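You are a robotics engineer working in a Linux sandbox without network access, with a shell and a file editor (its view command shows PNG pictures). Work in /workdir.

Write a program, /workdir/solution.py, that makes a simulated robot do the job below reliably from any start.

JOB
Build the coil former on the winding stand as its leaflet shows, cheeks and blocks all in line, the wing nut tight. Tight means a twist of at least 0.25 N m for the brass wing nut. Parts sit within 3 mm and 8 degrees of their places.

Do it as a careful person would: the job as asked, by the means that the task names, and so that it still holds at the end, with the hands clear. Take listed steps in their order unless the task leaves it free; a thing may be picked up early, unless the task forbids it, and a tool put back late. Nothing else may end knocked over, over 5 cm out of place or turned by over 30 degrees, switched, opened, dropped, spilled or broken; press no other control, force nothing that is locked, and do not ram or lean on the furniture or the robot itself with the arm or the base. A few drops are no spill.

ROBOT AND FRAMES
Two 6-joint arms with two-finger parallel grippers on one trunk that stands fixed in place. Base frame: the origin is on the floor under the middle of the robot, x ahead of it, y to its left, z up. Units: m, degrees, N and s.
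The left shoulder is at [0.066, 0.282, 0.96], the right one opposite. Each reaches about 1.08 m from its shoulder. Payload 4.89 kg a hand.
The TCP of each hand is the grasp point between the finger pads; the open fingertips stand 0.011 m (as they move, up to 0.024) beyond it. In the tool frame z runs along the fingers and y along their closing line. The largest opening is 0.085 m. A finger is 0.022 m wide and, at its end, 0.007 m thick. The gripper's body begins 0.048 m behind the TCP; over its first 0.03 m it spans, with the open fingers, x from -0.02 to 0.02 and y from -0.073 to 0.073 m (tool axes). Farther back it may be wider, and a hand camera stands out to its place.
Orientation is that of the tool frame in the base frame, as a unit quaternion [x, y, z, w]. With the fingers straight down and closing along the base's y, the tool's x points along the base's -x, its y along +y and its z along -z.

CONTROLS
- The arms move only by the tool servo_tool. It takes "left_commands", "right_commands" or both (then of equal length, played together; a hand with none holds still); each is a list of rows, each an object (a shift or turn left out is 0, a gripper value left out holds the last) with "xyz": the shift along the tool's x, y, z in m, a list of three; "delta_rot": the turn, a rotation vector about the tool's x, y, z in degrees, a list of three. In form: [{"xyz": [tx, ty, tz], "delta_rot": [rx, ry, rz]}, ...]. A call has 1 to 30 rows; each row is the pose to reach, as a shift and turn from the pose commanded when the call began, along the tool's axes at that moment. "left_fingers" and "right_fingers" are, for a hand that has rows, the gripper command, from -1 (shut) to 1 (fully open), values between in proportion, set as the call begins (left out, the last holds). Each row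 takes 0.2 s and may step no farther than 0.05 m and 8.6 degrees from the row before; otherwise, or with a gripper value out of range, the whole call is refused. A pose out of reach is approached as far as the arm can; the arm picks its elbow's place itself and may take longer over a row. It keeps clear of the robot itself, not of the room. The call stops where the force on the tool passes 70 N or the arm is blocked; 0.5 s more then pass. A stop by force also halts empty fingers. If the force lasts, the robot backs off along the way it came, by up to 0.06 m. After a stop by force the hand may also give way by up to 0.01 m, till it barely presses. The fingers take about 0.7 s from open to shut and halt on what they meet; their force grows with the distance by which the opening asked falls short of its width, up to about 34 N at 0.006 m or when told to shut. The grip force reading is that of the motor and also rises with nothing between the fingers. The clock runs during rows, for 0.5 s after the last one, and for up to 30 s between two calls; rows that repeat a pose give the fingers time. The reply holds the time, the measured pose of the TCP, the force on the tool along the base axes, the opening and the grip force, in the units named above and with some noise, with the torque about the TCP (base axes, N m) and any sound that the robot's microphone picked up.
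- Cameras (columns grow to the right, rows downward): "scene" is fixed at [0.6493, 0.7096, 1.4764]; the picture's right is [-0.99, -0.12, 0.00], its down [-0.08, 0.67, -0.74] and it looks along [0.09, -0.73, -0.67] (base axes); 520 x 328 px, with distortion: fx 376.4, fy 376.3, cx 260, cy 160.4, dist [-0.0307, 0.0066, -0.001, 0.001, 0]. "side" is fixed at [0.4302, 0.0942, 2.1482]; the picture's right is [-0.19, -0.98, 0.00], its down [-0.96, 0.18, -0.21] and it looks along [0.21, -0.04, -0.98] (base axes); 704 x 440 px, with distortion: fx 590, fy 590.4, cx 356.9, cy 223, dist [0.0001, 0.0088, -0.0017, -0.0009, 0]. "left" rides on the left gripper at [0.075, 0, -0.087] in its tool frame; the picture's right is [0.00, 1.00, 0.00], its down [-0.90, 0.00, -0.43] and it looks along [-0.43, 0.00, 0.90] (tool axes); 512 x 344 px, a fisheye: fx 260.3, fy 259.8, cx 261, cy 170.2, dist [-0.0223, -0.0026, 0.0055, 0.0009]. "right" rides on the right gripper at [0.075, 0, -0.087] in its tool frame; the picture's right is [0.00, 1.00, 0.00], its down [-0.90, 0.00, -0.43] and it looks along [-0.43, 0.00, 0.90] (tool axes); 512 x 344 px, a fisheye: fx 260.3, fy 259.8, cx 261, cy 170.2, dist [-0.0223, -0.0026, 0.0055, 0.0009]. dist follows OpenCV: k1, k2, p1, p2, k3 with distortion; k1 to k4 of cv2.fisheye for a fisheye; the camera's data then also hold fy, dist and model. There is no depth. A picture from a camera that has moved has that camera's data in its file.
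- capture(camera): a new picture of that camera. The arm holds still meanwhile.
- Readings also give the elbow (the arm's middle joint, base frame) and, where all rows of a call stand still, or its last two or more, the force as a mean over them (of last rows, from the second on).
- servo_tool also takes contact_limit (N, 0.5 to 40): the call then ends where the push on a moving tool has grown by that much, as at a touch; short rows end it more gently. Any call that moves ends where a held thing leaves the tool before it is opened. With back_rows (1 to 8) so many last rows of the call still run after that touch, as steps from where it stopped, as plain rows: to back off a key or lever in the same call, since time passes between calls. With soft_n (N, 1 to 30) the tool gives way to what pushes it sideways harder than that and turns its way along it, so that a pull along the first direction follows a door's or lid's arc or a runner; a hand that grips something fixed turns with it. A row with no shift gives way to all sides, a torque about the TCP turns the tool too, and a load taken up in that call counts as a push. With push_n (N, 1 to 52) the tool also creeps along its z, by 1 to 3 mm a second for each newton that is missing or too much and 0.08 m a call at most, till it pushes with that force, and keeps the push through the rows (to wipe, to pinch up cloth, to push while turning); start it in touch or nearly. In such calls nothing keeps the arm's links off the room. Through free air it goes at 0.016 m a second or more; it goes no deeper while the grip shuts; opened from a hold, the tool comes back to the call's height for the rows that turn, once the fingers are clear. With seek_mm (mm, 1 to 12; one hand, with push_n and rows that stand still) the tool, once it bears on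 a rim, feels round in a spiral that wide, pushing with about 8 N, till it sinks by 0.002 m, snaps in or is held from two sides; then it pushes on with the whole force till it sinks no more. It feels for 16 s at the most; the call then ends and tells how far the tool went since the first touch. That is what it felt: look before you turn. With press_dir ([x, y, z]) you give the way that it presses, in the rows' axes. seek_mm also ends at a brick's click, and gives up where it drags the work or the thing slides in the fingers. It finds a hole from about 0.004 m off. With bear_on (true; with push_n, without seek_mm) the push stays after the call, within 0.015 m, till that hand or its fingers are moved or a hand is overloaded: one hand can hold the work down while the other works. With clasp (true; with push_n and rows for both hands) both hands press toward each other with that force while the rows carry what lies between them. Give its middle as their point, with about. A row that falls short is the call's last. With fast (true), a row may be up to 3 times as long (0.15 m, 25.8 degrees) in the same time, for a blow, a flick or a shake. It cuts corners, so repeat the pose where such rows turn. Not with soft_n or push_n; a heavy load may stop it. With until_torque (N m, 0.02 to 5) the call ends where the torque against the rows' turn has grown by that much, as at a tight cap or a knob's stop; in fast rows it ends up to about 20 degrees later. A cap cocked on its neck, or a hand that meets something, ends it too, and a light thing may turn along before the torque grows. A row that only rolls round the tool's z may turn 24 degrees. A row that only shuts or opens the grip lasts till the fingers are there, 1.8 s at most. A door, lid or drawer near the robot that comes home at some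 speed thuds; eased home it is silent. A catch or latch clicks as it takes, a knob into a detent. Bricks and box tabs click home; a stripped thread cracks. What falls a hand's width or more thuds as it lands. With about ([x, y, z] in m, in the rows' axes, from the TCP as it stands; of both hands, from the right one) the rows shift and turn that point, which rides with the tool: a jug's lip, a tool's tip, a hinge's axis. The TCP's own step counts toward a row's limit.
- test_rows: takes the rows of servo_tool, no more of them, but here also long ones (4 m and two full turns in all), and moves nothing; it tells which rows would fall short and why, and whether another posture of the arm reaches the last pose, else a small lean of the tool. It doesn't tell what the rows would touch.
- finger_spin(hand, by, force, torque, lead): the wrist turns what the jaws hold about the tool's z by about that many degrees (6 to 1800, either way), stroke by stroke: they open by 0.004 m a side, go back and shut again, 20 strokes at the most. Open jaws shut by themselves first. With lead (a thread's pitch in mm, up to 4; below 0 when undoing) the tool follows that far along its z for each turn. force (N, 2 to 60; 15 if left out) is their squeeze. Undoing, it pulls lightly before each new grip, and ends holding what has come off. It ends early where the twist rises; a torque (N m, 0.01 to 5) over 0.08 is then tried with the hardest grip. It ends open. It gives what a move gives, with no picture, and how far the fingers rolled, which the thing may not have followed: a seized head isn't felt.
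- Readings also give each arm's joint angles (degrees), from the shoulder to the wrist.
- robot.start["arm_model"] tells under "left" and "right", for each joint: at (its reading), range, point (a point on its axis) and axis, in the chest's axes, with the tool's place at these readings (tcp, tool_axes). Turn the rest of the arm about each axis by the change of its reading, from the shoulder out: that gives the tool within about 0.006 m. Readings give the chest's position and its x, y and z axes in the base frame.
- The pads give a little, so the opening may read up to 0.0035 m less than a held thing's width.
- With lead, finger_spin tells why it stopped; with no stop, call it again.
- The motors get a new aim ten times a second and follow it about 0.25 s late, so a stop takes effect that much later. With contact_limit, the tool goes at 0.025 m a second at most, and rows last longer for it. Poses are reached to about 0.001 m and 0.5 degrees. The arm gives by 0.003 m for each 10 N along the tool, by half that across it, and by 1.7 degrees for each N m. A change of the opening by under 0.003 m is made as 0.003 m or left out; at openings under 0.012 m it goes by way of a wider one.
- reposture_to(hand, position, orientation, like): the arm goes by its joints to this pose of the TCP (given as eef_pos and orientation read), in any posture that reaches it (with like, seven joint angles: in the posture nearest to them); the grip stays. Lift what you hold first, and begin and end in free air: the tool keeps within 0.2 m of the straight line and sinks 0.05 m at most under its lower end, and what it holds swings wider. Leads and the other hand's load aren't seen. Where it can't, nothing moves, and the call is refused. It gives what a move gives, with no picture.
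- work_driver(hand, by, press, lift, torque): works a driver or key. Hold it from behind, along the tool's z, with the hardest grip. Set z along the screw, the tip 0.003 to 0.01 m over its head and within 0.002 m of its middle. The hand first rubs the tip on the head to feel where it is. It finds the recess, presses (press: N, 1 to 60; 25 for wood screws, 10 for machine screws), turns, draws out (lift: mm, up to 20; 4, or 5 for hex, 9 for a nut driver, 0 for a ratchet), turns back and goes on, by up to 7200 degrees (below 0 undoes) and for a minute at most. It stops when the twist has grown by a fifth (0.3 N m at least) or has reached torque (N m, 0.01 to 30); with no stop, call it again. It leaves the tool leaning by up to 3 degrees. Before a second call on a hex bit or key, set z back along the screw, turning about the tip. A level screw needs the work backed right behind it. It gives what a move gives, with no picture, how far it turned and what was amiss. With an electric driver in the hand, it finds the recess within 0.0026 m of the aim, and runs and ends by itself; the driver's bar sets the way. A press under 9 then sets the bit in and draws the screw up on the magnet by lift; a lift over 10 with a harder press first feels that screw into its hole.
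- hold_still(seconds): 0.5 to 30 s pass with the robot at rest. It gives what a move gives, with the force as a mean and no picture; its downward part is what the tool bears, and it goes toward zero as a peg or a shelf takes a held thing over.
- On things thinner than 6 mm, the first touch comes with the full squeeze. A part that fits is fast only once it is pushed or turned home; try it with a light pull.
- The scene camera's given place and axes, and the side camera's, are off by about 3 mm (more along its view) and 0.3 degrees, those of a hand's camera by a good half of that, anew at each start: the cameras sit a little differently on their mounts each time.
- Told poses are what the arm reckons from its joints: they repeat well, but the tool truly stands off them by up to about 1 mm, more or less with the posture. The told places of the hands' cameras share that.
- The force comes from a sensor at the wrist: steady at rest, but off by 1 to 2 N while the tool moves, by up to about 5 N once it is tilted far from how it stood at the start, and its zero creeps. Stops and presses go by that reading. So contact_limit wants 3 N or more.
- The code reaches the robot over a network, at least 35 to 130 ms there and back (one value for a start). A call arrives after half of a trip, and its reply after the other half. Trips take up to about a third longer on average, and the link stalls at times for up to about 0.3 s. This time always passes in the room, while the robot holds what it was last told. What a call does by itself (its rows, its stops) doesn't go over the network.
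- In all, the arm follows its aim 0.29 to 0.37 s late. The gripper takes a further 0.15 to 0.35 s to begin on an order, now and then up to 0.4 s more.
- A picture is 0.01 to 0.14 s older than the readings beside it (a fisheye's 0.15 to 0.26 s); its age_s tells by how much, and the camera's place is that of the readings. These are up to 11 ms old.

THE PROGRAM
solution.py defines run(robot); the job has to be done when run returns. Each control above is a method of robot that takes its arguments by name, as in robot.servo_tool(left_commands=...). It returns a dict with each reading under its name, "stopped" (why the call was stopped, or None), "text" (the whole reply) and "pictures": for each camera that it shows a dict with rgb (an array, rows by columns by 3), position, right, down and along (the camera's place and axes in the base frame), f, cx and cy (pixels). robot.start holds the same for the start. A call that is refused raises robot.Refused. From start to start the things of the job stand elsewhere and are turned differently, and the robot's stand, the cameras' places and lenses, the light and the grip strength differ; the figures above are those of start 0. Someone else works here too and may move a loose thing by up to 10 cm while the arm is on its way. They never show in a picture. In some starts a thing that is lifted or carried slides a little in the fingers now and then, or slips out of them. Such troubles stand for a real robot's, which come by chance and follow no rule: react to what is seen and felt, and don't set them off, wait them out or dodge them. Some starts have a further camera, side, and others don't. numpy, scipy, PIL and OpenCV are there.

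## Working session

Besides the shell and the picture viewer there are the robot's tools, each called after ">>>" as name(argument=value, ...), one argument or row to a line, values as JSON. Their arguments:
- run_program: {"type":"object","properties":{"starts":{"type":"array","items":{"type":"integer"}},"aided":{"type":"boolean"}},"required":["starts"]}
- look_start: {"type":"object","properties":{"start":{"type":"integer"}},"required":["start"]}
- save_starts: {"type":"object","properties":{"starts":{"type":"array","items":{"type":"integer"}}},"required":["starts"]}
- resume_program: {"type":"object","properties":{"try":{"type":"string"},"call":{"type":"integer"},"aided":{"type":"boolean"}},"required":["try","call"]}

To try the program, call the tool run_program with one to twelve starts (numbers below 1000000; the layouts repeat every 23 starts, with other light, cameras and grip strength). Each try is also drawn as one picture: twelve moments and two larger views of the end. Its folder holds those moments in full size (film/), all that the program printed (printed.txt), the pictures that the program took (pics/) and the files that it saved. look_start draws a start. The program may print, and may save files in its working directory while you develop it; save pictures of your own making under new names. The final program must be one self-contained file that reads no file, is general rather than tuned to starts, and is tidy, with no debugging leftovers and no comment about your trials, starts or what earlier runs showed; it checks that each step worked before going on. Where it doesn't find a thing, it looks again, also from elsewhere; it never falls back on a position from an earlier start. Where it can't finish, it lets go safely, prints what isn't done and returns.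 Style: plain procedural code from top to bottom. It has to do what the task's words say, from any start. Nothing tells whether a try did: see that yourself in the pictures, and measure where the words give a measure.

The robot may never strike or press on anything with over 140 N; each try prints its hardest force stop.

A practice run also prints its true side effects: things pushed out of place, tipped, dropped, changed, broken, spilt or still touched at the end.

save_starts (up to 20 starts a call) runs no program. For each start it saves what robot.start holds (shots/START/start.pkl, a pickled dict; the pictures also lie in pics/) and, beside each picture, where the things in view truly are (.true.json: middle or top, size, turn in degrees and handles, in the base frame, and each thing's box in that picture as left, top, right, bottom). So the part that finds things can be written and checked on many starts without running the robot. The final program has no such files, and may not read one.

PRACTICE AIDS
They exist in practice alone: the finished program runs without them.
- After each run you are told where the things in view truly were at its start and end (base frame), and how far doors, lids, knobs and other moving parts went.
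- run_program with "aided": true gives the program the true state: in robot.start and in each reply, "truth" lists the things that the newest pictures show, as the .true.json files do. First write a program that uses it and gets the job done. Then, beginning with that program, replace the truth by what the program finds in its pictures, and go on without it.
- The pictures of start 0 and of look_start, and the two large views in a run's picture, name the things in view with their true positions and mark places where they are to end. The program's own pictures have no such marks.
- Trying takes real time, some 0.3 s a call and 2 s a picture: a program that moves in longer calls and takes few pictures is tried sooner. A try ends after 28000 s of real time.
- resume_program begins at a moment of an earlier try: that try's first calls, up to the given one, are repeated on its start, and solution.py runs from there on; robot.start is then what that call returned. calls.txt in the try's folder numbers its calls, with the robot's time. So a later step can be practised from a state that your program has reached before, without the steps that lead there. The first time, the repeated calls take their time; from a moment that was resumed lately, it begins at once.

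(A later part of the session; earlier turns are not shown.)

```bash
cd /workdir && cat src/3_arms.py src/4_search.py
```

```text
# ---------------------------------------------------------------- the arms and the room round them

SIDES = {'left': 1, 'right': -1}
DOWN = turn(y=180)          # fingers down, hand camera on the robot's side
WIDEST = 0.085


def arm_base(hand):
    return np.array([0.06, 0.42 * SIDES[hand], 0.96])


def other(hand):
    return 'left' if hand == 'right' else 'right'


def posture(hand, tool):
    """For a pose of the tool: the reach to spare, the roll of the wrist, and the corners of the arm."""
    wrist = apply(tool, UP * -0.242) - arm_base(hand)
    swing = heading(wrist) + SIDES[hand] * np.degrees(np.arcsin(0.134 / max(norm(wrist[:2]), 0.134)))
    out, across = turn(z=swing)[:3, :2].T
    link = unit(np.cross(tool[:3, 2], across))
    end = wrist - 0.1 * link
    stretch = np.hypot(end @ out, end[2])
    rise = np.arctan2(end[2], end @ out) + np.arccos(min(1, (stretch ** 2 + 0.425 ** 2 - 0.392 ** 2) / 0.85 / stretch))
    elbow, inward = 0.425 * (out * np.cos(rise) + UP * np.sin(rise)), -0.13 * SIDES[hand] * across
    corners = arm_base(hand) + np.array([inward, elbow + inward, elbow, end - inward, end, wrist])
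    return 0.817 - stretch, -heading(-link @ tool[:3, :3]), corners


def pointing(hand, position, direction, roll):
    """The pose whose fingers point this way, with the wrist at this roll."""
    level = unit(np.cross(direction, [-1, 0, 0]))
    tool = shift(position)
    tool[:3, :3] = np.c_[np.cross(level, direction), level, direction]
    return tool @ turn(z=roll - posture(hand, tool)[1])


def outward(hand, point):
    return unit((point - arm_base(hand)) * LEVEL)


def leaning(hand, point, angle):
    """The turn that leans a hand at this point back toward its shoulder."""
    return turn(*np.cross(outward(hand, point), UP) * angle)


def within_reach(hand, tool):
    for _ in range(3):
        tool = shift(outward(hand, tool[:3, 3]) * min(0, posture(hand, tool)[0] - 0.004)) @ tool
    return tool


def skin(solids, spacing):
    """Points all over the sides of these solids."""
    return np.vstack([along_ring(low + (high - low) * share, spacing)[0] for low, high in solids
                      for share in np.linspace(0, 1, 2 + int(norm(high[0] - low[0]) / spacing))]
                     + [solid.reshape(-1, 3) for solid in solids])


@functools.cache
def hand_skin(gap):
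    return np.vstack([skin(jaw_solids(gap), 0.008), skin(wrist_solids(), 0.02)])


def hull_of(points, margin=0.0):
    return faces_of(points) - [0, 0, 0, margin], points.min(axis=0) - margin, points.max(axis=0) + margin


def obstacles(job, without=()):
    """Convex hulls round all known things. They reach down to the floor, so the way up from a free pose is free."""
    hulls = [hull_of(prism(rectangle(0.42, 1.2), 0.6, 0.82).reshape(-1, 3))]
    for name in job['places'].keys() - set(without):
        for solid in SHAPES[name]['solids'] + RIB_SOLIDS * (name == 'board'):
            points = apply(job['places'][name], solid.reshape(-1, 3))
            hulls.append(hull_of(np.vstack([points, points * LEVEL]), MARGINS.get(name, 0)))
    return hulls


def clearance(hulls, points, radius=0.0):
    """The room that balls of this radius have, up to 0.04."""
    room = 0.04
    for faces, low, high in hulls:
        near = points[((points > low - radius - room) & (points < high + radius + room)).all(axis=1)]
        if len(near):
            room = min(room, (near @ faces[:, :3].T + faces[:, 3]).max(axis=1).min() - radius)
    return room


def room_round(hulls, hand, tool, points):
    """The room that the arm, and these points that ride with the tool, have."""
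    corners = posture(hand, tool)[2]
    links = np.linspace(corners[:-1], corners[1:], 9).reshape(-1, 3)
    lowest = min(links[:, 2].min() - 0.07, apply(tool, points[points[:, 2] < -0.04])[:, 2].min())
    return min(clearance(hulls, apply(tool, points)), clearance(hulls, links, 0.07), lowest - BENCH)


def strain(hulls, hand, tool, gap):
    """How awkward a pose is; infinite where the arm cannot take it or would touch something."""
    spare, roll, corners = posture(hand, tool)
    if spare < 0.004 or abs(roll) > 170 or norm((corners[-1] - arm_base(hand))[:2]) < 0.3:
        return np.inf
    room = room_round(hulls, hand, tool, hand_skin(round(gap, 3)))
    if room < 0.002:
        return np.inf
    return 3 * ramp(room, 0.012, 0.002) ** 2 + ramp(spare, 0.025, 0.004) + ramp(abs(roll), 140, 170)


# ---------------------------------------------------------------- moving

def reading(job, hand, name):
    return np.array(job['readings'][f'{hand}_{name}'])


def tool_of(job, hand):
    tool = shift(reading(job, hand, 'eef_pos'))
    tool[:3, :3] = Rotation.from_quat(reading(job, hand, 'orientation')).as_matrix()
    return tool


def gap_of(job, hand):
    return float(reading(job, hand, 'finger_gap'))


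def follow(job, hand, poses, gap=None, **options):
    """Go through these poses, a row each. False where the robot stopped on the way."""
    if gap is not None:
        options[f'{hand}_fingers'] = float(np.clip(2 * gap / WIDEST - 1, -1, 1))
    for first in range(0, len(poses), 30):
        steps = inv(tool_of(job, hand)) @ np.array(poses[first:first + 30])
        options[f'{hand}_commands'] = [{'xyz': step[:3, 3].tolist(), 'delta_rot': turn_of(step).tolist()}
                                       for step in steps]
        job['readings'].update(job['robot'].servo_tool(**options))
        if job['readings']['stopped']:
            return False
    return True


def go_straight(job, hand, goal, stride=0.02, **options):
    start = tool_of(job, hand)
    way, angle = (goal - start)[:3, 3], turn_of(inv(start) @ goal)
    count = 1 + int(max(norm(way) / stride, norm(angle) / 7))
    poses = [shift(way * share) @ start @ turn(*angle * share) for share in np.arange(1, count + 1) / count]
    return follow(job, hand, [within_reach(hand, pose) for pose in poses], **options)


def raise_by(job, hand, height, stride=0.02, **options):
    return go_straight(job, hand, shift(UP * height) @ tool_of(job, hand), stride, **options)


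def set_gap(job, hand, gap):
    follow(job, hand, [tool_of(job, hand)] * 3, gap)
    return gap_of(job, hand)


def leg(hand, start, goal):
    """Rows from one pose to another that keep the wrist within its range."""
    rolls = posture(hand, start)[1], posture(hand, goal)[1]
    poses = [start]
    for share in np.linspace(0, 1, 121)[1:]:
        blend = start + (goal - start) * share
        poses.append(pointing(hand, blend[:3, 3], unit(blend[:3, 2]), rolls[0] + (rolls[1] - rolls[0]) * share))
    rows = [start]
    for pose, following in zip(poses[1:], poses[2:]):
        step = inv(rows[-1]) @ following
        if norm(step[:3, 3]) > 0.035 or norm(turn_of(step)) > 7.5:
            rows.append(pose)
    return [within_reach(hand, row) for row in rows[1:] + [goal]]


def route(job, hand, goal, gap):
    """Rows to a goal: straight where that is free, else over the things or nearer to the robot."""
    start, hulls = tool_of(job, hand), obstacles(job)
    points = hand_skin(round(max(gap or 0, gap_of(job, hand)), 3))
    if job['held']:
        name, held = job['held']
        points = np.vstack([points, apply(held, skin(SHAPES[name]['solids'], 0.008))])
    wanted = min(0.02, *(room_round(hulls, hand, end, points) - 0.002 for end in (start, goal)))
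    routes = []
    for back, level in itertools.product((0, 0.12, 0.24), (0, 0.92, 0.98, 1.08)):
        corners = [shift(UP * max(0, level - end[2, 3])) @ end for end in (start, goal)]
        if back:
            corners[1:1] = [shift(outward(hand, corner[:3, 3]) * -back) @ corner for corner in corners]
        rows = []
        for begin, end in itertools.pairwise([start] + corners + [goal]):
            if not np.allclose(begin, end):
                rows += rows[-1:] + leg(hand, begin, end)
        room = min([min(room_round(hulls, hand, row, points), apply(row, points)[:, 2].min() - BENCH)
                    for row in rows], default=wanted)
        if room >= wanted:
            return rows
        routes.append((room, rows))
    room, rows = max(routes, key=lambda item: item[0])
    if room < min(wanted, 0.002):
        raise RuntimeError(f'the {hand} hand finds no free way')
    return rows


def travel(job, hand, goal, gap=None):
    """Move a hand through free air, with the other one out of the way. It halts where it loses what it holds."""
    if job['working'] == other(hand):
        park(job, other(hand))
    job['working'] = hand
    if not follow(job, hand, route(job, hand, goal, gap), gap) and 'left the tool' not in job['readings']['stopped']:
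        raise RuntimeError(f"the {hand} hand was {job['readings']['stopped']}")


def park(job, hand):
    """Draw a hand back and up, to where its camera overlooks the bench."""
    place = np.array([0.52, 0.33 * SIDES[hand], 1.17])
    travel(job, hand, shift(place) @ turn(z=-30 * SIDES[hand]) @ turn(y=-30) @ DOWN, WIDEST)
    job['working'] = None


def look(job, camera):
    picture = job['robot'].capture(camera=camera)['pictures'][camera]
    if camera not in SIDES:
        return make_view(picture)
    jaws = [apply(tool_of(job, camera), solid) for solid in jaw_solids(gap_of(job, camera))]
    return make_view(picture, jaws, job['lenses'][camera])


def viewpoint(job, hand, target, distance, yaws):
    """A free pose from which a hand's camera sees a point, as nearly upright as can be; None if there is none."""
    hulls = obstacles(job)
    for lean, yaw in itertools.product((0, 12, 24, 36), yaws):
        facing = leaning(hand, target, lean) @ turn(z=yaw) @ DOWN
        tool = shift(target - apply(facing @ CAMERA @ turn(y=8), UP * distance)) @ facing
        if strain(hulls, hand, tool, WIDEST) < 0.8:
            return tool
    return None


# ---------------------------------------------------------------- finding things

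def yaws_near(yaw):
    return [yaw + change for change in (0, 30, -30, 60, -60, 90, -90, 130, -130)]


def hands_for(point):
    return sorted(SIDES, key=lambda hand: norm(point - arm_base(hand)))


def look_at(job, target, distance, hands=None, yaw=0):
    """A picture of a point from the first hand that can get there; None if none can."""
    for hand in hands or hands_for(target):
        tool = viewpoint(job, hand, target, distance, yaws_near(yaw))
        if tool is not None:
            travel(job, hand, tool, WIDEST)
            return look(job, hand)
    return None


def find_stand(job):
    """Find the stand, and the leaflet behind it, from high above."""
    for hand in SIDES:
        raise_by(job, hand, 1.17 - tool_of(job, hand)[2, 3], 0.04)
        park(job, hand)
    for roll in (25, -50, 0):
        views = [look(job, camera) for camera in job['robot'].start['pictures']]
        score, stand = best_first(agreed(views, SHAPES['stand'], (0.75, 0), 0.55) + [(0, None)])[0]
        if score > 0.6:
            job['places'].update(stand=stand, leaflet=find_leaflet(views, stand)[1])
            return
        for hand in SIDES:
            go_straight(job, hand, tool_of(job, hand) @ turn(z=roll * SIDES[hand]))
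    raise RuntimeError('the winding stand is nowhere to be seen')


def agreed(views, shape, centre, radius):
    """Places of a thing, best first; what other pictures see at the same place adds to a place's score."""
    places = []
    for score, pose in best_first(item for view in views for item in recognise(view, shape, centre, radius)):
        same = [place for place in places if norm((place[1] - pose)[:2, 3]) < 0.02]
        if not same:
            places.append([score, pose, 0.5])
        else:
            same[0][0] += score * same[0][2]
            same[0][2] /= 2
    return best_first((score, pose) for score, pose, _ in places)


def measure_stand(job, hand):
    """Look at the bare stand from several sides, mostly with the stud's end between the open fingers.

    That tells where the stand is for this arm, and how the camera sits on its mount.
    """
    stand, hulls = job['places']['stand'], obstacles(job)
    end = apply(stand, UP * STUD)
    tools = [shift(end + UP * 0.012) @ turn(z=heading(stand[:, 0]) + yaw) @ turn(y=tilt) @ DOWN
             for yaw, tilt in itertools.product((0, 90, 180, 270), (-28, 28))]
    tools = sorted(tools, key=lambda tool: -posture(hand, tool)[0])
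    tools = [tool for tool in tools if strain(hulls, hand, tool, WIDEST) < 1][:4]
    tools += [viewpoint(job, hand, end, 0.12, yaws_near(yaw)) for yaw in (-90, 90)]
    views = []
    for tool in sorted((tool for tool in tools if tool is not None), key=lambda tool: posture(hand, tool)[1]):
        travel(job, hand, tool, WIDEST)
        views.append(look(job, hand))
    if len(views) >= 3:
        seen, stand, lens = fit(views, SHAPES['stand'], stand, (0.02, 0.02, 0.0002, 0.02, 0.02, 20),
                                lens_spread=(0.001, 0.001, 0.002, 0.15, 0.15, 0.15),
                                reaches=(16, 12, 8, 6, 4, 3, 2, 2, 1.5))
        if seen > 0.45:
            job['places']['stand'], job['stands'][hand], job['lenses'][hand] = stand, stand, lens


def corners_of(name, pose):
    return apply(pose, np.vstack([solid.reshape(-1, 3) for solid in SHAPES[name]['solids']]))


def foot_of(name, pose):
    return corners_of(name, pose)[:, 2].min()


def is_taken(job, name, pose):
    """Whether another thing is known to lie at this place."""
    others = job['places'].keys() - {name, 'board', 'leaflet'} if name != 'board' else ()
    return any(norm((pose - job['places'][thing])[:2, 3])
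               < 0.012 + min(SHAPES[thing]['size'][1], SHAPES[name]['size'][1]) / 2 for thing in others)


def recheck(job, view, name, near, radius):
    """Find a part again in a close picture. Where it is not seen to rest flat, it may lean on something."""
    shape = SHAPES[name]
    guesses = [near] + [pose for _, pose in sightings(view, shape, near[:3, 3], radius, 1 if radius < 0.05 else 4)]
    flat = best_first(fit([view], shape, pose, RESTING)[:2] for pose in guesses if not is_taken(job, name, pose))
    fits = list(flat)
    for _, guess in flat[:4] if flat and flat[0][0] < 0.9 else ():
        for tilt in ((0, 0), (16, 0), (-16, 0), (0, 9), (0, -9)):
            seen, pose, _ = fit([view], shape, guess @ turn(*tilt), LOOSE, reaches=(12, 9, 6, 6, 4, 3, 2, 1.5))
            if -0.004 < foot_of(name, pose) - BENCH < RIBS + 0.008:
                fits.append((seen - 0.08, next((rest for _, rest in flat if is_near(rest, pose, 0.005, 5)), pose)))
    for seen, pose in best_first(fits):
        say(f'  recheck {name} seen {seen:.2f} colour {colour_share(view, shape, pose):.2f}', brief(pose), len(fits))  # DEV
        if seen > 0.55 and colour_share(view, shape, pose) > 0.3 and not is_taken(job, name, pose):
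            job['places'][name] = pose
            return True
    return False



def assign(job, views, names):
    """Give each of these things its best place in the pictures that no other thing has.

    A part counts as found only where it is seen plainly, or seen again from close by.
    """
    centre = job['places']['stand'][:3, 3]
    found = [(score, name, pose) for name in names for score, pose in agreed(views, SHAPES[name], centre, 0.58)]
    for score, name, pose in best_first(found):
        if name in job['places'] or is_taken(job, name, pose):
            continue
        if score > (1.1 if name in PARTS else 0.5):
            job['places'][name] = pose
        elif name in PARTS and score > 0.35:
            view = look_at(job, pose[:3, 3], 0.26)
            if view:
                recheck(job, view, name, pose, 0.03)


def survey(job):
    """Find all loose things afresh, from more and more places while a part is missing."""
    middle = shift([-0.07, 0, 0]) @ job['places']['stand']
    names = [name for name in SHAPES if name not in ['stand', 'leaflet'] + job['mounted']]
    views = []
    for spots in (((0.27, 0), (0, 0), (-0.24, 0)), ((-0.2, 0.14), (-0.2, -0.12), (0.2, -0.12), (0.2, 0.14))):
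        targets = sorted((apply(middle, [x, y, 0]) for x, y in spots), key=lambda target: target[1])
        views += filter(None, [look_at(job, target, 0.4) for target in targets])
        job['places'] = {name: pose for name, pose in job['places'].items() if name not in names}
        assign(job, views, names)
        if all(name in job['places'] for name in PARTS):
            return


def relocate(job, name, near):
    """Look for a part that is not where it was: first round that place, then all over the bench."""
    for distance, yaw in ((0.26, 0), (0.2, 70)):
        view = look_at(job, near[:3, 3] * LEVEL + UP * BENCH, distance, yaw=yaw)
        if view and recheck(job, view, name, near, 0.14):
            return
    survey(job)
```

```bash
cd /workdir && cat src/5_plan.py
```

```text
# ---------------------------------------------------------------- choosing a grip

def grip_width(name):
    return SPAN if name == NUT else SHAPES[name]['size'][1]


def neighbours(job, name):
    """The obstacles round a part that rise above its underside."""
    foot = foot_of(name, job['places'][name])
    return [(faces, low, high) for faces, low, high in obstacles(job, [name]) if high[2] > foot + 0.0025]


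def finger_floor(job, name):
    """How low the fingertips may go beside a part: past its underside only where its edges overhang."""
    pose, (length, width, _) = job['places'][name], SHAPES[name]['size']
    beside = apply(pose, [(x, side * (width / 2 + out), -0.007) for x in np.linspace(-0.4, 0.4, 7) * length
                          for side in (-1, 1) for out in (0, 0.008, 0.017)])
    overhangs = beside[:, 2].min() > BENCH + BOARD and clearance(obstacles(job, [name]), beside) > 0.002
    return max(BENCH, foot_of(name, pose)) + (-0.007 if overhangs and tilt_of(pose) < 3 else 0.0015)


def grips(job, name):
    """Ways to take a part across its width, or the nut by its wing tips, as (cost, tool pose).

    The closing line is level and the hand leans about it; a negative lean puts its camera over the part.
    """
    pose, (length, _, height), floor = job['places'][name], SHAPES[name]['size'], finger_floor(job, name)
    level, yaws, offsets, best_lean = height / 2, (0, 180), (0, 0.14, -0.14, 0.26, -0.26), -30
    if name == NUT:
        level, yaws, offsets, best_lean, height = WING_TIP, (90, 270), (0,), 40, 0.005
    elif name == 'collar':
        yaws, offsets = np.arange(0, 360, 30) - heading(pose[:, 0]) * (tilt_of(pose) < 45), (0,)
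    pad = np.array(list(itertools.product(np.linspace(-0.011, 0.011, 23), [0], np.linspace(0, -0.03, 31))))
    pad += UP * tip_depth(grip_width(name))
    for yaw, lean, offset in itertools.product(yaws, (-48, -40, -30, -20, -10, 0, 10, 20, 30, 40), offsets):
        line = pose @ turn(z=yaw) @ shift([offset * length, 0, level])
        slope = abs(line[2, 1])
        middle = line[:3, 3] - UP * slope * grip_width(name) / 2
        points = apply(turn(y=-lean) @ DOWN, pad)
        rise = max(floor - middle[2], -0.01) - points[:, 2].min()
        touching = points[abs(points[:, 2] + rise) <= height / 2]
        if slope < 0.42 and len(touching):
            place = turn(z=heading(line[:, 1]) - 90) @ shift([-touching[:, 0].mean(), 0, rise])
            cost = abs(abs(lean) - abs(best_lean)) / 30 + 0.6 * (lean * best_lean < 0) + 6 * abs(offset) + slope
            yield cost + 3 * ramp(len(touching), 60, 10), shift(middle) @ place @ turn(y=-lean) @ DOWN


def seat_of(job, hand, name):
    """Where a part belongs, as this arm sees the stand. The nut's is where its thread begins."""
    below = sum(SHAPES[part]['size'][2] for part in PARTS[:PARTS.index(name)])
    return job['stands'][hand] @ shift(UP * (STUD - LEAD_IN if name == NUT else PLATE + below))


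def seats(job, hand, name):
    """The ways a part may sit on the stand, as (cost, pose)."""
    if hand not in job['stands']:
        return []
    return [(0, seat_of(job, hand, name) @ turn(z=yaw)) for yaw in range(0, 360, 20 if name in ('collar', NUT) else 180)]


def bench_room(job, points):
    """How far points lie inside the part of the bench on which things have been seen to stand."""
    sides = ConvexHull(np.vstack(job['bench'])[:, :2]).equations
    return -(points[..., :2] @ sides[:, :2].T + sides[:, 2]).max(axis=-1)


def free_spots(job, name, near):
    """Roomy points of the bench within easy reach, best first."""
    hulls = obstacles(job, [name])
    steps = np.arange(-0.5, 0.5, 0.03)
    grid = apply(job['places']['stand'], list(itertools.product(steps, steps, [0]))) * LEVEL + UP * BENCH
    spots = []
    for spot in grid[bench_room(job, grid) > 0.03]:
        far = min(norm((spot - arm_base(hand))[:2]) for hand in job['stands'])
        spots.append((clearance(hulls, spot[None], 0.06) - 0.4 * max(0, far - 0.72)
                      - 0.05 * norm(spot - near[:3, 3]), spot))
    return [spot for _, spot in best_first(spots)]


def stopovers(job, hand, name, near):
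    """Places to lay a part down for a better grip, as (cost, pose): its length, or the wings, toward the arm."""
    rest = turn(z=-90) @ SHAPES[NUT]['rests'][0] if name == NUT else np.eye(4)
    return [(4 + rank / 5 + abs(wrap(yaw, SHAPES[name]['period'])) / 45,
             shift(spot) @ turn(z=heading(outward(hand, spot)) + yaw) @ rest)
            for rank, spot in enumerate(free_spots(job, name, near)[:3]) for yaw in range(0, 360, 30)]


def is_on_stand(job, pose):
    return norm((pose - job['places']['stand'])[:2, 3]) < 0.01


def over_stud(job, pose):
    """The same pose just above the stud's end, where it lies on the stand; else a little above its place."""
    height = job['places']['stand'][2, 3] + STUD + 0.008 - pose[2, 3] if is_on_stand(job, pose) else 0.03
    return shift(UP * height) @ pose


def best_goal(job, hulls, hand, name, held, goals, limit=np.inf):
    """The least awkward of these places for a held part, as (cost, pose); the pose is None if none will do.

    One picture tells a part's distance poorly, so on the stand the camera should see it from above.
    """
    best = limit, None
    slant = np.degrees(np.arccos(unit((inv(held) @ CAMERA)[:3, 3])[2]))
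    for cost, goal in sorted(goals, key=lambda item: item[0]):
        tool = goal @ inv(held)
        lean = 180 - tilt_of(tool)
        cost += 2 * ramp(lean, 50, 80) + abs(posture(hand, tool)[1]) / 1000
        cost += is_on_stand(job, goal) * ramp(slant, 25, 75) * (8 if name == NUT else 0.5)
        if lean < 80 and cost < best[0]:
            cost += strain([], hand, over_stud(job, goal) @ inv(held), 0)
            cost += strain(hulls, hand, tool, grip_width(name) + 0.014) if cost < best[0] else 0
            if cost < best[0]:
                best = cost, goal
    return best


def best_grip(job, name):
    """The best way to take a part to its seat, or else to a better place: (hand, tool pose, opening), or None."""
    pose = job['places'][name]
    hulls, round_it = obstacles(job, [name] + job['mounted']), neighbours(job, name)
    least, best = np.inf, None
    for hand in hands_for(pose[:3, 3]):
        goals = seats(job, hand, name) + stopovers(job, hand, name, pose)
        for cost, tool in sorted(grips(job, name), key=lambda item: item[0]):
            cost += 0.3 * (not is_near(tool, tool_of(job, hand), 0.06, 8))
            if cost < least:
                extra, gap = min((strain(round_it, hand, tool, grip_width(name) + slack) + tight, grip_width(name) + slack)
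                                 for slack, tight in ((0.018, 0), (0.008, 0.5)))
                if cost + extra < least:
                    onward, goal = best_goal(job, hulls, hand, name, inv(tool) @ pose, goals, least - cost - extra)
                    if goal is not None:
                        least, best = cost + extra + onward, (hand, tool, gap)
    return best


def drag_ways(job, name):
    """Shifts along which a part is free to slide, as (gain, shift): to more room, and off what it leans on."""
    pose, hulls = job['places'][name], neighbours(job, name)
    body = apply(pose, skin(SHAPES[name]['solids'], 0.008))
    downhill = pose[:3, 2] * LEVEL * (name != NUT)
    for yaw, length in itertools.product(range(0, 360, 15), (0.04, 0.08)):
        way = turn(z=heading(pose[:, 0]) + yaw)[:3, 0] * length
        rooms = [clearance(hulls, body + way * share) for share in np.linspace(0, 1, 9)]
        if min(rooms[1:]) >= min(rooms[0] - 0.002, 0.006) and bench_room(job, pose[:3, 3] + way) > 0:
            helps = best_grip(dict(job, places={**job['places'], name: shift(way) @ pose}), name) is not None
            room = clearance(hulls, (body + way) * LEVEL + UP * BENCH)
            yield 3 * helps + 60 * room + 3 * unit(way) @ downhill, way


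def best_drag(job, name):
    """How shut fingertips can best slide a part to where it can be taken: (hand, tool pose, shift), or None."""
    pose, hulls, ways = job['places'][name], neighbours(job, name), list(drag_ways(job, name))
    top = np.r_[apply(pose, UP * 0.005)[:2], corners_of(name, pose)[:, 2].max()]
    least, best = np.inf, None
    for hand, yaw, lean in itertools.product(SIDES, range(0, 360, 20), (0, 20, -20, 40, -40, -50, -60, -68)):
        tool = shift(top) @ turn(z=yaw) @ turn(y=-lean) @ DOWN @ shift([-0.011 * np.sign(lean), 0, -tip_depth(0)])
        cost = abs(lean) / 40 + abs(posture(hand, tool)[1]) / 500 + strain(hulls, hand, tool, 0)
        for gain, way in best_first((gain - 20 * way @ outward(hand, top), way) for gain, way in ways):
            if cost - gain < least and all(strain(hulls, hand, shift(way * share) @ tool, 0) < 3 for share in (0.5, 1)):
                least, best = cost - gain, (hand, tool, way)
    return best
```

```bash
cd /workdir && cat src/6_job.py src/7_nut.py src/8_run.py
```

```text
# ---------------------------------------------------------------- handling the parts

def feel_to(job, hand, goal, stride=0.002, beyond=0.0, limit=4):
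    """Move slowly to a goal and so far below it, and stop at a touch. Returns how far above the goal that was."""
    go_straight(job, hand, shift(UP * -beyond) @ goal, stride, contact_limit=limit)
    return (tool_of(job, hand) - goal)[2, 3]


def drag(job, name):
    """Slide a part that no grip can take by pressing the shut fingertips on it."""
    plan = best_drag(job, name)
    if plan is None:
        raise RuntimeError(f'no hand can get at the {name}')
    hand, tool, way = plan
    before = job['places'][name]
    travel(job, hand, shift(UP * 0.04) @ tool, WIDEST)
    if recheck(job, look(job, hand), name, before, 0.03) and norm((job['places'][name] - before)[:2, 3]) < 0.01:
        tool = shift((job['places'][name] - before)[:3, 3]) @ tool
        go_straight(job, hand, shift(UP * 0.02) @ tool)
        set_gap(job, hand, 0)
        sink = np.ptp(corners_of(name, before)[:, 2]) / 2 + 0.003
        if feel_to(job, hand, tool, 0.0012, sink) < 0.004 and job['readings']['stopped']:
            tool = tool_of(job, hand)
            go_straight(job, hand, shift(way) @ tool, 0.004, push_n=6, press_dir=(-tool[2, :3]).tolist())
            job['places'][name] = shift(way) @ job['places'][name]
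        raise_by(job, hand, 0.04, 0.01)
    relocate(job, name, job['places'][name])


def approach(job, name, plan):
    """Bring a hand over a part, and see that it lies there still. Returns the corrected plan, or None."""
    for _ in range(3):
        hand, tool, gap = plan
        travel(job, hand, shift(UP * 0.035) @ tool, gap)
        if not recheck(job, look(job, hand), name, job['places'][name], 0.03):
            relocate(job, name, job['places'][name])
            break
        plan = best_grip(job, name)
        if plan is None or plan[0] == hand and is_near(tool, plan[1], 0.012, 12):
            return plan
    return None


def holds(job, hand):
    """Whether the fingers squeeze something as wide as the part that they should hold."""
    return abs(gap_of(job, hand) - grip_width(job['held'][0])) < 0.0045 and reading(job, hand, 'grip_force') > 5


def pick(job, name, plan):
    """Take a part. Returns the hand that has lifted it, or None."""
    plan = approach(job, name, plan)
    if plan is None:
        return None
    hand, tool, gap = plan
    go_straight(job, hand, shift(UP * 0.025) @ tool, gap=gap)
    if feel_to(job, hand, tool, 0.003) < 0.004:
        job['held'] = name, inv(tool_of(job, hand)) @ job['places'][name]
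        set_gap(job, hand, 0)
        if holds(job, hand):
            job['places'].pop(name)
            raise_by(job, hand, 0.03, 0.008)
            return hand
        job['held'] = None
        set_gap(job, hand, gap)
    raise_by(job, hand, 0.04, 0.01)
    return None


def inspect_grip(job, hand):
    """See how the held part sits in the fingers: as high as it was taken, unless it has slid. False if unclear."""
    name, held = job['held']
    view, tool = look(job, hand), tool_of(job, hand)
    seen, pose, _ = fit([view], SHAPES[name], tool @ held, (0.003, 0.003, 0.00005, 0.5, 0.5, 2))
    first = seen  # DEV
    if seen < 0.75:
        pad = UP * (tip_depth(grip_width(name)) - 0.006)
        guesses = [tool @ shift([x, 0, z]) @ about(pad, turn(y=angle)) @ held
                   for x, z, angle in itertools.product((0, 0.007, -0.007), (0, 0.005), (0, 14, -14))]
        fits = [fit([view], SHAPES[name], guess, (0.005, 0.001, 0.003, 1, 5, 2), tool[:3, :3],
                    reaches=(12, 8, 6, 4, 3, 2, 1.5))[:2] for guess in guesses]
        seen, pose = best_first(fits + [(seen + 0.08, pose)])[0]
    job['held'] = name, inv(tool) @ pose
    say(f'  {name} {hand} lean {np.degrees(np.arcsin(-tool[2, 0])):.0f}: seen {first:.2f} {seen:.2f} change', (job['held'][1] - held)[:3, 3] * 1000, turn_of(job['held'][1] @ inv(held)), 'y', job['held'][1][1:2, 3] * 1000)  # DEV
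    return seen > 0.4


def let_go(job, hand):
    """Open the fingers and lift them clear of the part."""
    name, held = job['held']
    job['places'][name], job['held'] = tool_of(job, hand) @ held, None
    set_gap(job, hand, gap_of(job, hand) + 0.014)
    raise_by(job, hand, (over_stud(job, job['places'][name]) - job['places'][name])[2, 3] + 0.02, 0.012)


def lower_onto_seat(job, hand, seat, may_seek):
    """Slide the held part down the arbor, giving way to its chamfers. True once it lies on its seat."""
    name, held = job['held']
    goal, hover = seat @ inv(held), over_stud(job, seat) @ inv(held)
    go_straight(job, hand, hover, 0.006)
    free, short = reading(job, hand, 'force'), [np.inf, np.inf]
    while len(short) < 10 and holds(job, hand):
        short.append(feel_to(job, hand, goal, 0.0012, 0.004, 7))
        say('    stop', (tool_of(job, hand) - seat @ inv(held))[:3, 3] * 1000, reading(job, hand, 'force') - free, bool(job['readings']['stopped']))  # DEV
        if short[-1] < 0.0025 and holds(job, hand):
            return True
        if short[-1] > short[-3] - 0.0005:
            if not may_seek:
                break
            may_seek = False
            follow(job, hand, [tool_of(job, hand)] * 3, push_n=8, seek_mm=4, press_dir=(-goal[2, :3]).tolist())
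            goal = shift((tool_of(job, hand) - goal)[:3, 3] * LEVEL) @ goal
        aside = (tool_of(job, hand) - goal)[:3, 3] + 0.0002 * (reading(job, hand, 'force') - free)
        goal = shift(np.clip(aside, -0.001, 0.001) * LEVEL) @ goal
        go_straight(job, hand, shift(UP * ((tool_of(job, hand) - goal)[2, 3] + 0.0005)) @ goal)
    raise_by(job, hand, (hover - tool_of(job, hand))[2, 3] + 0.004, 0.004)
    return False


def lower_onto_stud(job, hand, seat):
    """Lower the nut till it touches the stud. That fixes its height, so a picture tells whether it is centred."""
    held = job['held'][1]
    go_straight(job, hand, over_stud(job, seat) @ inv(held), 0.006)
    short = feel_to(job, hand, seat @ inv(held), 0.001, 0.006)
    if job['readings']['stopped'] and holds(job, hand):
        view, tool = look(job, hand), tool_of(job, hand)
        seen, pose, _ = fit([view], SHAPES[NUT], shift(UP * -short) @ tool @ held, (0.003, 0.003, 0.0001, 2, 2, 2))
        job['held'] = NUT, inv(tool) @ pose
        print(f'  touch short {short * 1000:.1f} seen {seen:.2f}', (pose - seat)[:3, 3] * 1000, round(tilt_of(pose), 1))  # DEV
        if seen > 0.5 and is_near(pose, seat, 0.0012, 8):
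            return True
    raise_by(job, hand, 0.015, 0.004)
    return False


def put_down(job, hand):
    """Lay what is still held on a free spot of the bench, turned for a good grip if the hand can do that."""
    name, held = job['held']
    now = tool_of(job, hand) @ held
    if set_gap(job, hand, 0) > 0.002:
        goal = best_goal(job, obstacles(job), hand, name, held, stopovers(job, hand, name, now))[1]
        if goal is None:
            goal = shift(free_spots(job, name, now)[0] - np.r_[now[:2, 3], foot_of(name, now)]) @ now
        travel(job, hand, shift(UP * 0.05) @ goal @ inv(held))
        if not job['readings']['stopped']:
            feel_to(job, hand, goal @ inv(held), beyond=0.004)
            let_go(job, hand)
    job['held'] = None


def see_on_stand(job, hand, name):
    """Look whether a part is threaded on the stand. Returns its height there, or None."""
    stand = job['stands'][hand]
    heights = (STACK_TOP, STUD) if name == NUT else ((inv(stand) @ seat_of(job, hand, name))[2, 3], SHOULDER)
    for yaw in (0, 60):
        view = look_at(job, apply(stand, UP * STUD), 0.13, [hand], yaw)
        fits = [fit([view], SHAPES[name], stand @ shift(UP * height) @ turn(z=angle),
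                    (0.0001, 0.0001, 0.003, 0.3, 0.3, 10))[:2]
                for height in np.linspace(*heights, 3) for angle in range(0, 180, 15) if view]
        for seen, pose in best_first(fits):
            height = (inv(stand) @ pose)[2, 3]
            if seen > 0.5: print(f'  on stand {name} {seen:.2f}', brief(inv(stand) @ pose))  # DEV
            if seen > 0.6 and height > min(heights) - 0.003 and colour_share(view, SHAPES[name], pose) > 0.3:
                job['places'][name] = pose
                return height
    return None


def deliver(job, hand):
    """Thread the held part onto the stand. False where it was lost, or had to be laid down for another grip."""
    name, missed = job['held'][0], False
    for _ in range(5):
        held = job['held'][1]
        seat = best_goal(job, obstacles(job, job['mounted']), hand, name, held, seats(job, hand, name))[1]
        if seat is None or not holds(job, hand):
            break
        travel(job, hand, shift(UP * 0.02) @ over_stud(job, seat) @ inv(held))
        if not holds(job, hand) or not inspect_grip(job, hand):
            break
        if is_near(held, job['held'][1], 0.005, 5):
            if lower_onto_stud(job, hand, seat) if name == NUT else lower_onto_seat(job, hand, seat, missed):
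                let_go(job, hand)
                return True
            missed = True
    put_down(job, hand)
    return False


def find_fallen(job, hand, name):
    """Look for a part that has left the fingers. True if it has fallen onto its seat."""
    near, seat = shift(tool_of(job, hand)[:3, 3]), seat_of(job, hand, name)
    if norm((near - seat)[:2, 3]) < 0.05 and see_on_stand(job, hand, name) is not None:
        return any(is_near(job['places'][name], pose, 0.002, 10) for _, pose in seats(job, hand, name))
    relocate(job, name, near)
    return False


def mount(job, name):
    """Bring a part to its seat on the stand. One that no grip takes is first slid to a better place."""
    misses = 0
    for _ in range(16):
        if name not in job['places']:
            survey(job)
        if name not in job['places']:
            raise RuntimeError(f'the {name} is nowhere to be seen')
        plan = best_grip(job, name) if misses < 3 else None
        if plan is None:
            drag(job, name)
        hand = pick(job, name, plan) if plan else None
        misses = misses + 1 if plan and not hand else 0
        if hand and (deliver(job, hand) or name not in job['places'] and find_fallen(job, hand, name)):
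            job['mounted'].append(name)
            return
    raise RuntimeError(f'the {name} would not go onto the stand')


# ---------------------------------------------------------------- the wing nut

FORK = 0.029                # opening at which the fingers drive the wings without clamping the boss
SLACK = 42                  # the wings trail the fingers by this angle
CLEAR = 0.068               # opening at which the fingers pass the wings
STROKE_END = 115            # roll of the wrist at the end of a stroke
TIGHT = 0.45                # twist in N m that the nut is given, well over the 0.25 asked


def fork_pose(job, hand, height):
    """The pose that straddles a nut at this height on the stand; it leans no more than the reach demands."""
    wings = apply(job['stands'][hand], UP * (height + 0.016))
    upright = shift(wings + UP * (tip_depth(FORK) - 0.01)) @ DOWN
    poses = [about(wings, leaning(hand, wings, lean)) @ upright for lean in range(20)]
    return next((pose for pose in poses if posture(hand, pose)[0] > 0.006), poses[-1])


def fork_cost(job, hand):
    fork = fork_pose(job, hand, STUD)
    hulls = obstacles(job, ['stand'] + PARTS)
    return 180 - tilt_of(fork) + max(strain(hulls, hand, rolled(hand, fork, roll), CLEAR) for roll in range(-160, 130, 40))


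def rolled(hand, tool, roll):
    return tool @ turn(z=roll - posture(hand, tool)[1])


def roll_to(job, hand, fork, roll, stride, **options):
    start = posture(hand, tool_of(job, hand))[1]
    rolls = np.linspace(start, roll, 2 + int(abs(roll - start) / stride))[1:]
    return follow(job, hand, [rolled(hand, fork, angle) for angle in rolls], **options)


def twist_home(job, hand, fork, idle):
    """Turn on by single degrees till the wrist feels the full twist. False if the nut still runs freely."""
    for step in range(25):
        twist = reading(job, hand, 'ft_torque')[2] - idle
        if twist > TIGHT:
            print('  twist', round(twist, 2), step)  # DEV
            return True
        if step > 8 and twist < 0.1:
            break
        follow(job, hand, [rolled(hand, fork, posture(hand, tool_of(job, hand))[1] + 1.2)] * 3)
    return False


def run_down(job, hand, height):
    """Screw the nut down by half turns, slowly where it nears the collar. True once it bears the full twist."""
    fork = fork_pose(job, hand, height)
    wings = posture(hand, fork)[1] + heading((inv(fork) @ job['places'][NUT])[:, 0])
    wings = wrap(wings + 70, 180) - 70
    travel(job, hand, shift(UP * 0.03) @ rolled(hand, fork, wings), CLEAR)
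    tight, astride = False, feel_to(job, hand, rolled(hand, fork, wings), 0.003) < 0.003
    while astride and not tight and height > STACK_TOP - 0.003:
        fork, idle = fork_pose(job, hand, max(height, STACK_TOP)), reading(job, hand, 'ft_torque')[2]
        set_gap(job, hand, FORK)
        if not roll_to(job, hand, fork, STROKE_END, 20 if height > STACK_TOP + 0.0025 else 2.5, until_torque=0.3):
            tight = twist_home(job, hand, fork, idle)
        reached = posture(hand, tool_of(job, hand))[1]
        roll_to(job, hand, fork, reached - 10, 20)
        set_gap(job, hand, CLEAR)
        if tight or reached < STROKE_END - 30:
            break
        height -= PITCH * (reached - SLACK - wings) / 360
        wings = reached - SLACK - 180
        roll_to(job, hand, fork, wings, 20)
    raise_by(job, hand, 0.04, 0.012)
    return tight


def fasten_nut(job):
    """Set the nut on the stud and screw it down till it is both tight and seen to sit on the collar."""
    hand = min(job['stands'], key=lambda hand: fork_cost(job, hand))
    tight = False
    for _ in range(7):
        if NUT not in job['mounted']:
            mount(job, NUT)
        height = see_on_stand(job, hand, NUT)
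        if height is None:
            job['mounted'].remove(NUT)
            job['places'].pop(NUT)
        elif tight and height < STACK_TOP + 0.0025:
            return
        else:
            tight = run_down(job, hand, height)
    raise RuntimeError('the wing nut does not come down tight on the collar')


# ---------------------------------------------------------------- the job

def build(job):
    find_stand(job)
    for hand in SIDES:
        measure_stand(job, hand)
    if not job['stands']:
        raise RuntimeError('neither hand gets a clear view of the stand')
    survey(job)
    job['bench'] = [corners_of(name, pose) for name, pose in job['places'].items() if name not in MARGINS]
    for name in STACK:
        mount(job, name)
    fasten_nut(job)


def withdraw(job):
    """Lay down what is still held and take the working hand away."""
    hand = job['working']
    if job['held']:
        put_down(job, hand)
    if hand:
        park(job, hand)


def run(robot):
    job = {'robot': robot, 'readings': dict(robot.start),
           'places': {},        # where each thing is, by its name
           'bench': [],         # points that are known to lie on the bench
           'stands': {},        # the stand as each arm sees it
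           'lenses': {hand: np.eye(4) for hand in SIDES},
           'working': None,     # the hand that is not parked
           'held': None,        # the name of the part in that hand, and its pose in the tool frame
           'mounted': []}
    try:
        build(job)
        print('The coil former is built and its wing nut is tight.')
    except (RuntimeError, robot.Refused) as trouble:
        left = [f'mounting the {name}' for name in PARTS if name not in job['mounted']]
        print(f"Stopped: {trouble}. Not done: {', '.join(left + ['tightening the wing nut'])}.")
    try:
        withdraw(job)
    except (RuntimeError, robot.Refused) as trouble:
        print(f'The hand could not be taken clear: {trouble}.')
```

```bash
cd /workdir && cat dev.py devtail.py ed.py x_drop.py t_plan.py t_recheck.py t_survey.py; ls runs | tail -60
```

```text
import pickle, glob, json, os, time, sys
for f in sorted(glob.glob('/workdir/src/[0-9]*.py')): exec(compile(open(f).read(), f, 'exec'))
from vis0 import sheet
np.set_printoptions(precision=2, suppress=True, linewidth=220)
lay = pickle.load(open('/workdir/layouts.pkl', 'rb'))
def short(n): return {'brass wing nut': NUT, 'steel clamp collar': 'collar', 'ribbed parts board':'board','coil former leaflet':'leaflet','white wire spool':'spool'}.get(n, n.replace(' former', ''))
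def overlay(view, shape, pose, scale=4, pad=10, size=None):
    P, E, n, c, d = find_edges(view, shape, pose, 1.5); uv = project(view, P)
    lo = np.clip(uv.min(0) - pad, 0, np.array(view['rgb'].shape[1::-1])-20).astype(int); hi = np.maximum((uv.max(0) + pad).astype(int),lo+20)
    im = view['rgb'][lo[1]:hi[1], lo[0]:hi[0]].astype(np.uint8)
    if size: scale = size / max(im.shape)
    im = cv2.resize(im, None, fx=scale, fy=scale, interpolation=cv2.INTER_CUBIC)
    for p, w in zip(uv, c):
        if w > 0: cv2.circle(im, tuple(np.round((p - lo + .5) * scale - .5).astype(int).tolist()), 1 if scale>2.5 else 0, (0, 255, 0) if w > .5 else (0, 160, 255), -1)
    return im
def start_views(d):
    out = {}
    for cam, pic in d['pictures'].items():
        b = []
        if cam in ('left', 'right'):
            T = shift(d[cam + '_eef_pos']); T[:3, :3] = Rotation.from_quat(d[cam + '_orientation']).as_matrix()
            b = [apply(T, s) for s in jaw_solids(.085)]
        out[cam] = make_view(pic, b)
    return out

def load(run):
    return pickle.load(open(f'/workdir/runs/{run}/log.pkl','rb'))
def view_of(e, lens=None, blockers=()):
    if e['tool'] is None: return make_view(e['pic'])
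    return make_view(e['pic'], [apply(e['tool'], s) for s in jaw_solids(e['gap'])]+list(blockers), e['lens'] if lens is None else lens)
def brief(x): return f'<{(x[:3, 3]*1000).round(1)} yaw {heading(x[:, 0]):.1f} tilt {tilt_of(x):.1f}>'
def truth_of(s):
    out={}
    for t in lay[s%23][2]:
        n=short(t['name'])
        if n=='large cheek': n='second large cheek' if 'first large cheek' in out else 'first large cheek'
        out[n]=np.array(t['centre'])
    st=lay[s%23]; R=turn(z=round(st[1]/90)*90-90)
    for n,p in {'blue carton':(.73,-.47),'red carton':(.88,-.5),'spool':(1.15,-.28)}.items(): out[n]=st[0]+apply(R,[p[0]-.85,p[1]-.01,0])
    out['board']=np.mean([v for k,v in out.items() if 'cheek' in k],axis=0)
    return out


# ================= development only
import pickle, time, traceback
np.set_printoptions(precision=1, suppress=True, linewidth=200)
LOG = []
TXT = open('trace.txt', 'w')
def say(*a): print(*a, file=TXT, flush=True)
_look = look
def look(job, camera):
    view = _look(job, camera)
    who = [f.name for f in traceback.extract_stack()[-4:-1]]
    rec = {k: v for k, v in view.items() if k not in ('colours', 'clear', 'pose')}
    rec['rgb'] = view['rgb'].astype(np.uint8)
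    LOG.append(dict(who=who, camera=camera, pic=rec, lens=job['lenses'].get(camera), places=dict(job['places']), held=job['held'], stands=dict(job['stands']),
                    tool=tool_of(job, camera) if camera in SIDES else None, gap=gap_of(job, camera) if camera in SIDES else None, call=CALLS[0], truth=TRUTH[0]))
    say(f'   [look {len(LOG) - 1} call {CALLS[0]}] {camera} {who}')
    return view
CALLS = [0]; TRUTH = [None]
class Counter:
    def __init__(self, robot): self._r = robot
    def __getattr__(self, k):
        v = getattr(self._r, k)
        if k in ('start', 'Refused'): return v
        def f(**a):
            CALLS[0] += 1
            r = v(**a)
            if 'thud' in r['text'] or 'crack' in r['text'] or 'left the' in r['text']: print('  !! call', CALLS[0], [l for l in r['text'].split('\n') if 'thud' in l or 'crack' in l or 'left the' in l])
            if k == 'capture': TRUTH[0] = r.get('truth')
            if k == 'servo_tool' and (r['stopped'] or VERBOSE[0] or 'out of reach' in r['text'] or 'thud' in r['text']):
                h = 'left' if 'left_commands' in a else 'right'
                extra = [l for l in r['text'].split('\n') if not l.startswith(('left_', 'right_', 'chest', 't:')) and 'allow a turn' not in l]
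                say(f'   [call {CALLS[0]}] t', r['t'], h, len(a[h + '_commands']), r[h + '_eef_pos'], 'F', r[h + '_force'], 'T', r[h + '_ft_torque'], 'gap', r[h + '_finger_gap'], r[h + '_grip_force'], 'j7', r[h + '_joint angles'][-1], ' '.join(extra)[:200])
            return r
        return f
VERBOSE = [0]
def brief(x):
    if isinstance(x, np.ndarray) and x.shape == (4, 4): return f'<{x[:3, 3] * 1000} yaw {heading(x[:, 0]):.1f} tilt {tilt_of(x):.1f}>'
    if isinstance(x, dict): return 'view' if 'rgb' in x else 'job' if 'robot' in x else 'shape' if 'solids' in x else '{' + ', '.join(f'{k}: {brief(v)}' for k, v in x.items()) + '}'
    if isinstance(x, (list, tuple)): return '[' + ', '.join(brief(v) for v in x[:6]) + ']'
    if isinstance(x, (float, np.floating)): return f'{x:.4f}'
    return str(x)
def trace(name, verbose=False):
    if name not in globals(): return
    g = globals()[name]
    def f(*a, **k):
        VERBOSE[0] += verbose
        try: r = g(*a, **k)
        finally: VERBOSE[0] -= verbose
        if name in ('relocate', 'drag', 'put_down'): print('  *', name, [v for v in a if isinstance(v, str)], CALLS[0])
        say(f'{name}({", ".join(v for v in a if isinstance(v, str))}) @{CALLS[0]} -> {brief(r)}')
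        return r
    globals()[name] = f
TRACE = ['best_grip', 'best_drag', 'recheck', 'pick', 'inspect_grip', 'mount', 'survey', 'relocate', 'put_down']; TRACE_V = ['deliver', 'drag', 'feel_to', 'set_gap', 'run_down']
for n in TRACE: trace(n)
for n in TRACE_V: trace(n, True)
_run = run
def run(robot):
    t = time.time(), time.process_time()
    try: _run(Counter(robot))
    finally:
        pickle.dump(LOG, open('log.pkl', 'wb'))
        print('calls', CALLS[0], 'looks', len(LOG), 'real', round(time.time() - t[0]), 'cpu', round(time.process_time() - t[1]))
_mount = mount
def mount(job, name):
    def dump(tag): pickle.dump({k: v for k, v in job.items() if k not in ('robot', 'readings')}, open(f'job_{CALLS[0]}.pkl', 'wb'))
    dump(0); _mount(job, name); dump(1)
import re,glob
def rep(name,new):
    for f in sorted(glob.glob('/workdir/src/*.py')):
        s=open(f).read()
        m=re.search(r'^def '+name+r'\(.*?\n\n\n|^def '+name+r'\(.*\Z',s,re.S|re.M)
        if m:
            open(f,'w').write(s[:m.start()]+(new.strip('\n')+('\n\n\n' if m.group().endswith('\n\n\n') else '\n') if new else '')+s[m.end():]); return
    raise KeyError(name)
def sub(old,new):
    hits=[f for f in sorted(glob.glob('/workdir/src/*.py')) if old in open(f).read()]
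    assert len(hits)==1 and open(hits[0]).read().count(old)==1,(old,hits)
    s=open(hits[0]).read(); open(hits[0],'w').write(s.replace(old,new))

# forced drops, as a stress test
import random
_travel = travel; DROPPED = set(); RNG = random.Random(int(time.time()))
def travel(job, hand, goal, gap=None):
    if job['held'] and job['held'][0] not in DROPPED:
        name = job['held'][0]; DROPPED.add(name)
        rows = route(job, hand, goal, gap); k = int(RNG.random() ** 1.3 * (len(rows) - 3))
        if k: follow(job, hand, rows[:k])
        follow(job, hand, rows[k:k + 3], gap_of(job, hand) + 0.006)
        print('  DROP', name, k, len(rows), tool_of(job, hand)[:3, 3] * 1000, CALLS[0])
        raise_by(job, hand, 0.02); set_gap(job, hand, 0); job['readings']['stopped'] = 'left the tool'
        return
    _travel(job, hand, goal, gap)
_mount2 = mount
def mount(job, name):
    try: _mount2(job, name)
    except RuntimeError as e:
        pickle.dump({k: v for k, v in job.items() if k not in ('robot',)}, open(f'job_fail.pkl', 'wb')); raise
exec(open('dev.py').read())
jobs=pickle.load(open('jobs.pkl','rb'))
for s,job in jobs.items():
    line=''; t=time.time(); job['bench']=[corners_of(n,p) for n,p in job['places'].items() if n not in MARGINS]
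    for n in STACK+[NUT]:
        b=best_grip(job,n)
        if b is None: d=best_drag(job,n); line+=f' | DRAG {d and (d[0],round(180-tilt_of(d[1])),d[2])}'
        else:
            h,T,g=b; held=inv(T)@job['places'][n]; hl=obstacles(job,[n]+job['mounted'])
            c,goal=best_goal(job,hl,h,n,held,seats(job,h,n))
            line+=f" | {h[0]}{np.degrees(np.arcsin(-T[2,0])):4.0f}{'t' if g<grip_width(n)+.01 else ' '}{held[0,3]*1000:3.0f} {c:3.1f}"
        job['places'][n]=seat_of(job,'left',n); job['mounted'].append(n)
    print(f'{s:2}',line,round(time.time()-t))
exec(open('dev.py').read())
say=print
for r in sys.argv[1:]:
    r=os.path.basename(r); L=load(r)
    tr=open(f'runs/{r}/trace.txt').read().split('\n')
    for k,l in enumerate(tr):
        nx=[m for m in tr[k+1:k+40] if not m.startswith('  recheck')][:1]
        if '[look' in l and nx and nx[0].startswith('recheck'):
            i=int(l.split()[1]); name=nx[0][8:].split(')')[0]; e=L[i]; v=view_of(e); job={'places':dict(e['places'])}
            if name not in job['places']: continue
            t=time.time(); out=[]; say=lambda *a: out.append(' '.join(map(str,a)))
            ok=recheck(job,v,name,job['places'][name],0.03 if 'relocate' not in l else 0.14)
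            print(r,i,ok,round(time.time()-t,1),out[-1] if ok else out[:2])
exec(open('dev.py').read())
for run in sys.argv[1:]:
    run=os.path.basename(run); L=load(run); tr=truth_of(int(run.split('start')[1]))
    S=[e for e in L if 'survey' in e['who']][:3]
    vs=[view_of(e) for e in S]; st=S[-1]['places']['stand']; line=''; t=time.time()
    memo={}; _a=agreed if '_a' not in globals() else _a
    def agreed(views,shape,c,r):
        if id(shape) not in memo: memo[id(shape)]=_a(views,shape,c,r)
        return memo[id(shape)]
    job={'places':{k:S[-1]['places'][k] for k in ('stand','leaflet')}}
    names=[n for n in SHAPES if n not in job['places']]
    assign(job,vs,names,st[:3,3],.58,.5)
    bad=[]
    for n in names:
        T=[tr[k] for k in tr if k==n or 'large cheek' in n and 'large cheek' in k]
        if n not in job['places']: bad.append(n+' missing')
        elif min(norm((job['places'][n][:3,3]-q)[:2]) for q in T)>.02: bad.append(n+str(job['places'][n][:2,3]))
        if n in('second large cheek',): continue
        c=agreed(vs,SHAPES[n],st[:3,3],.58)
        ok=[min(norm((p[:3,3]-q)[:2]) for q in T)<.02 for s,p in c]
        free=[s for (s,p),o in zip(c,ok) if not o and not is_taken(job,n,p)]
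        line+=f" {''.join(w[0] for w in n.split())}:"+'+'.join(f'{s:.2f}' for (s,p),o in zip(c,ok) if o)+'/'+f"{max([s for (s,p),o in zip(c,ok) if not o]+[0]):.2f}/{max(free+[0]):.2f}".replace('0.','.')
    print(run,line,round(time.time()-t),bad,flush=True)
003_start0
004_start0
005_start0
006_start0
007_start0
009_start0
009_start15
009_start3
010_start20
010_start4
010_start6
010_start8
011_start0
012_start0
013_start0
014_start15
014_start20
014_start3
014_start4
015_start15
015_start17
015_start20
015_start3
015_start4
015_start6
016_start1
016_start2
016_start5
016_start7
016_start8
016_start9
```

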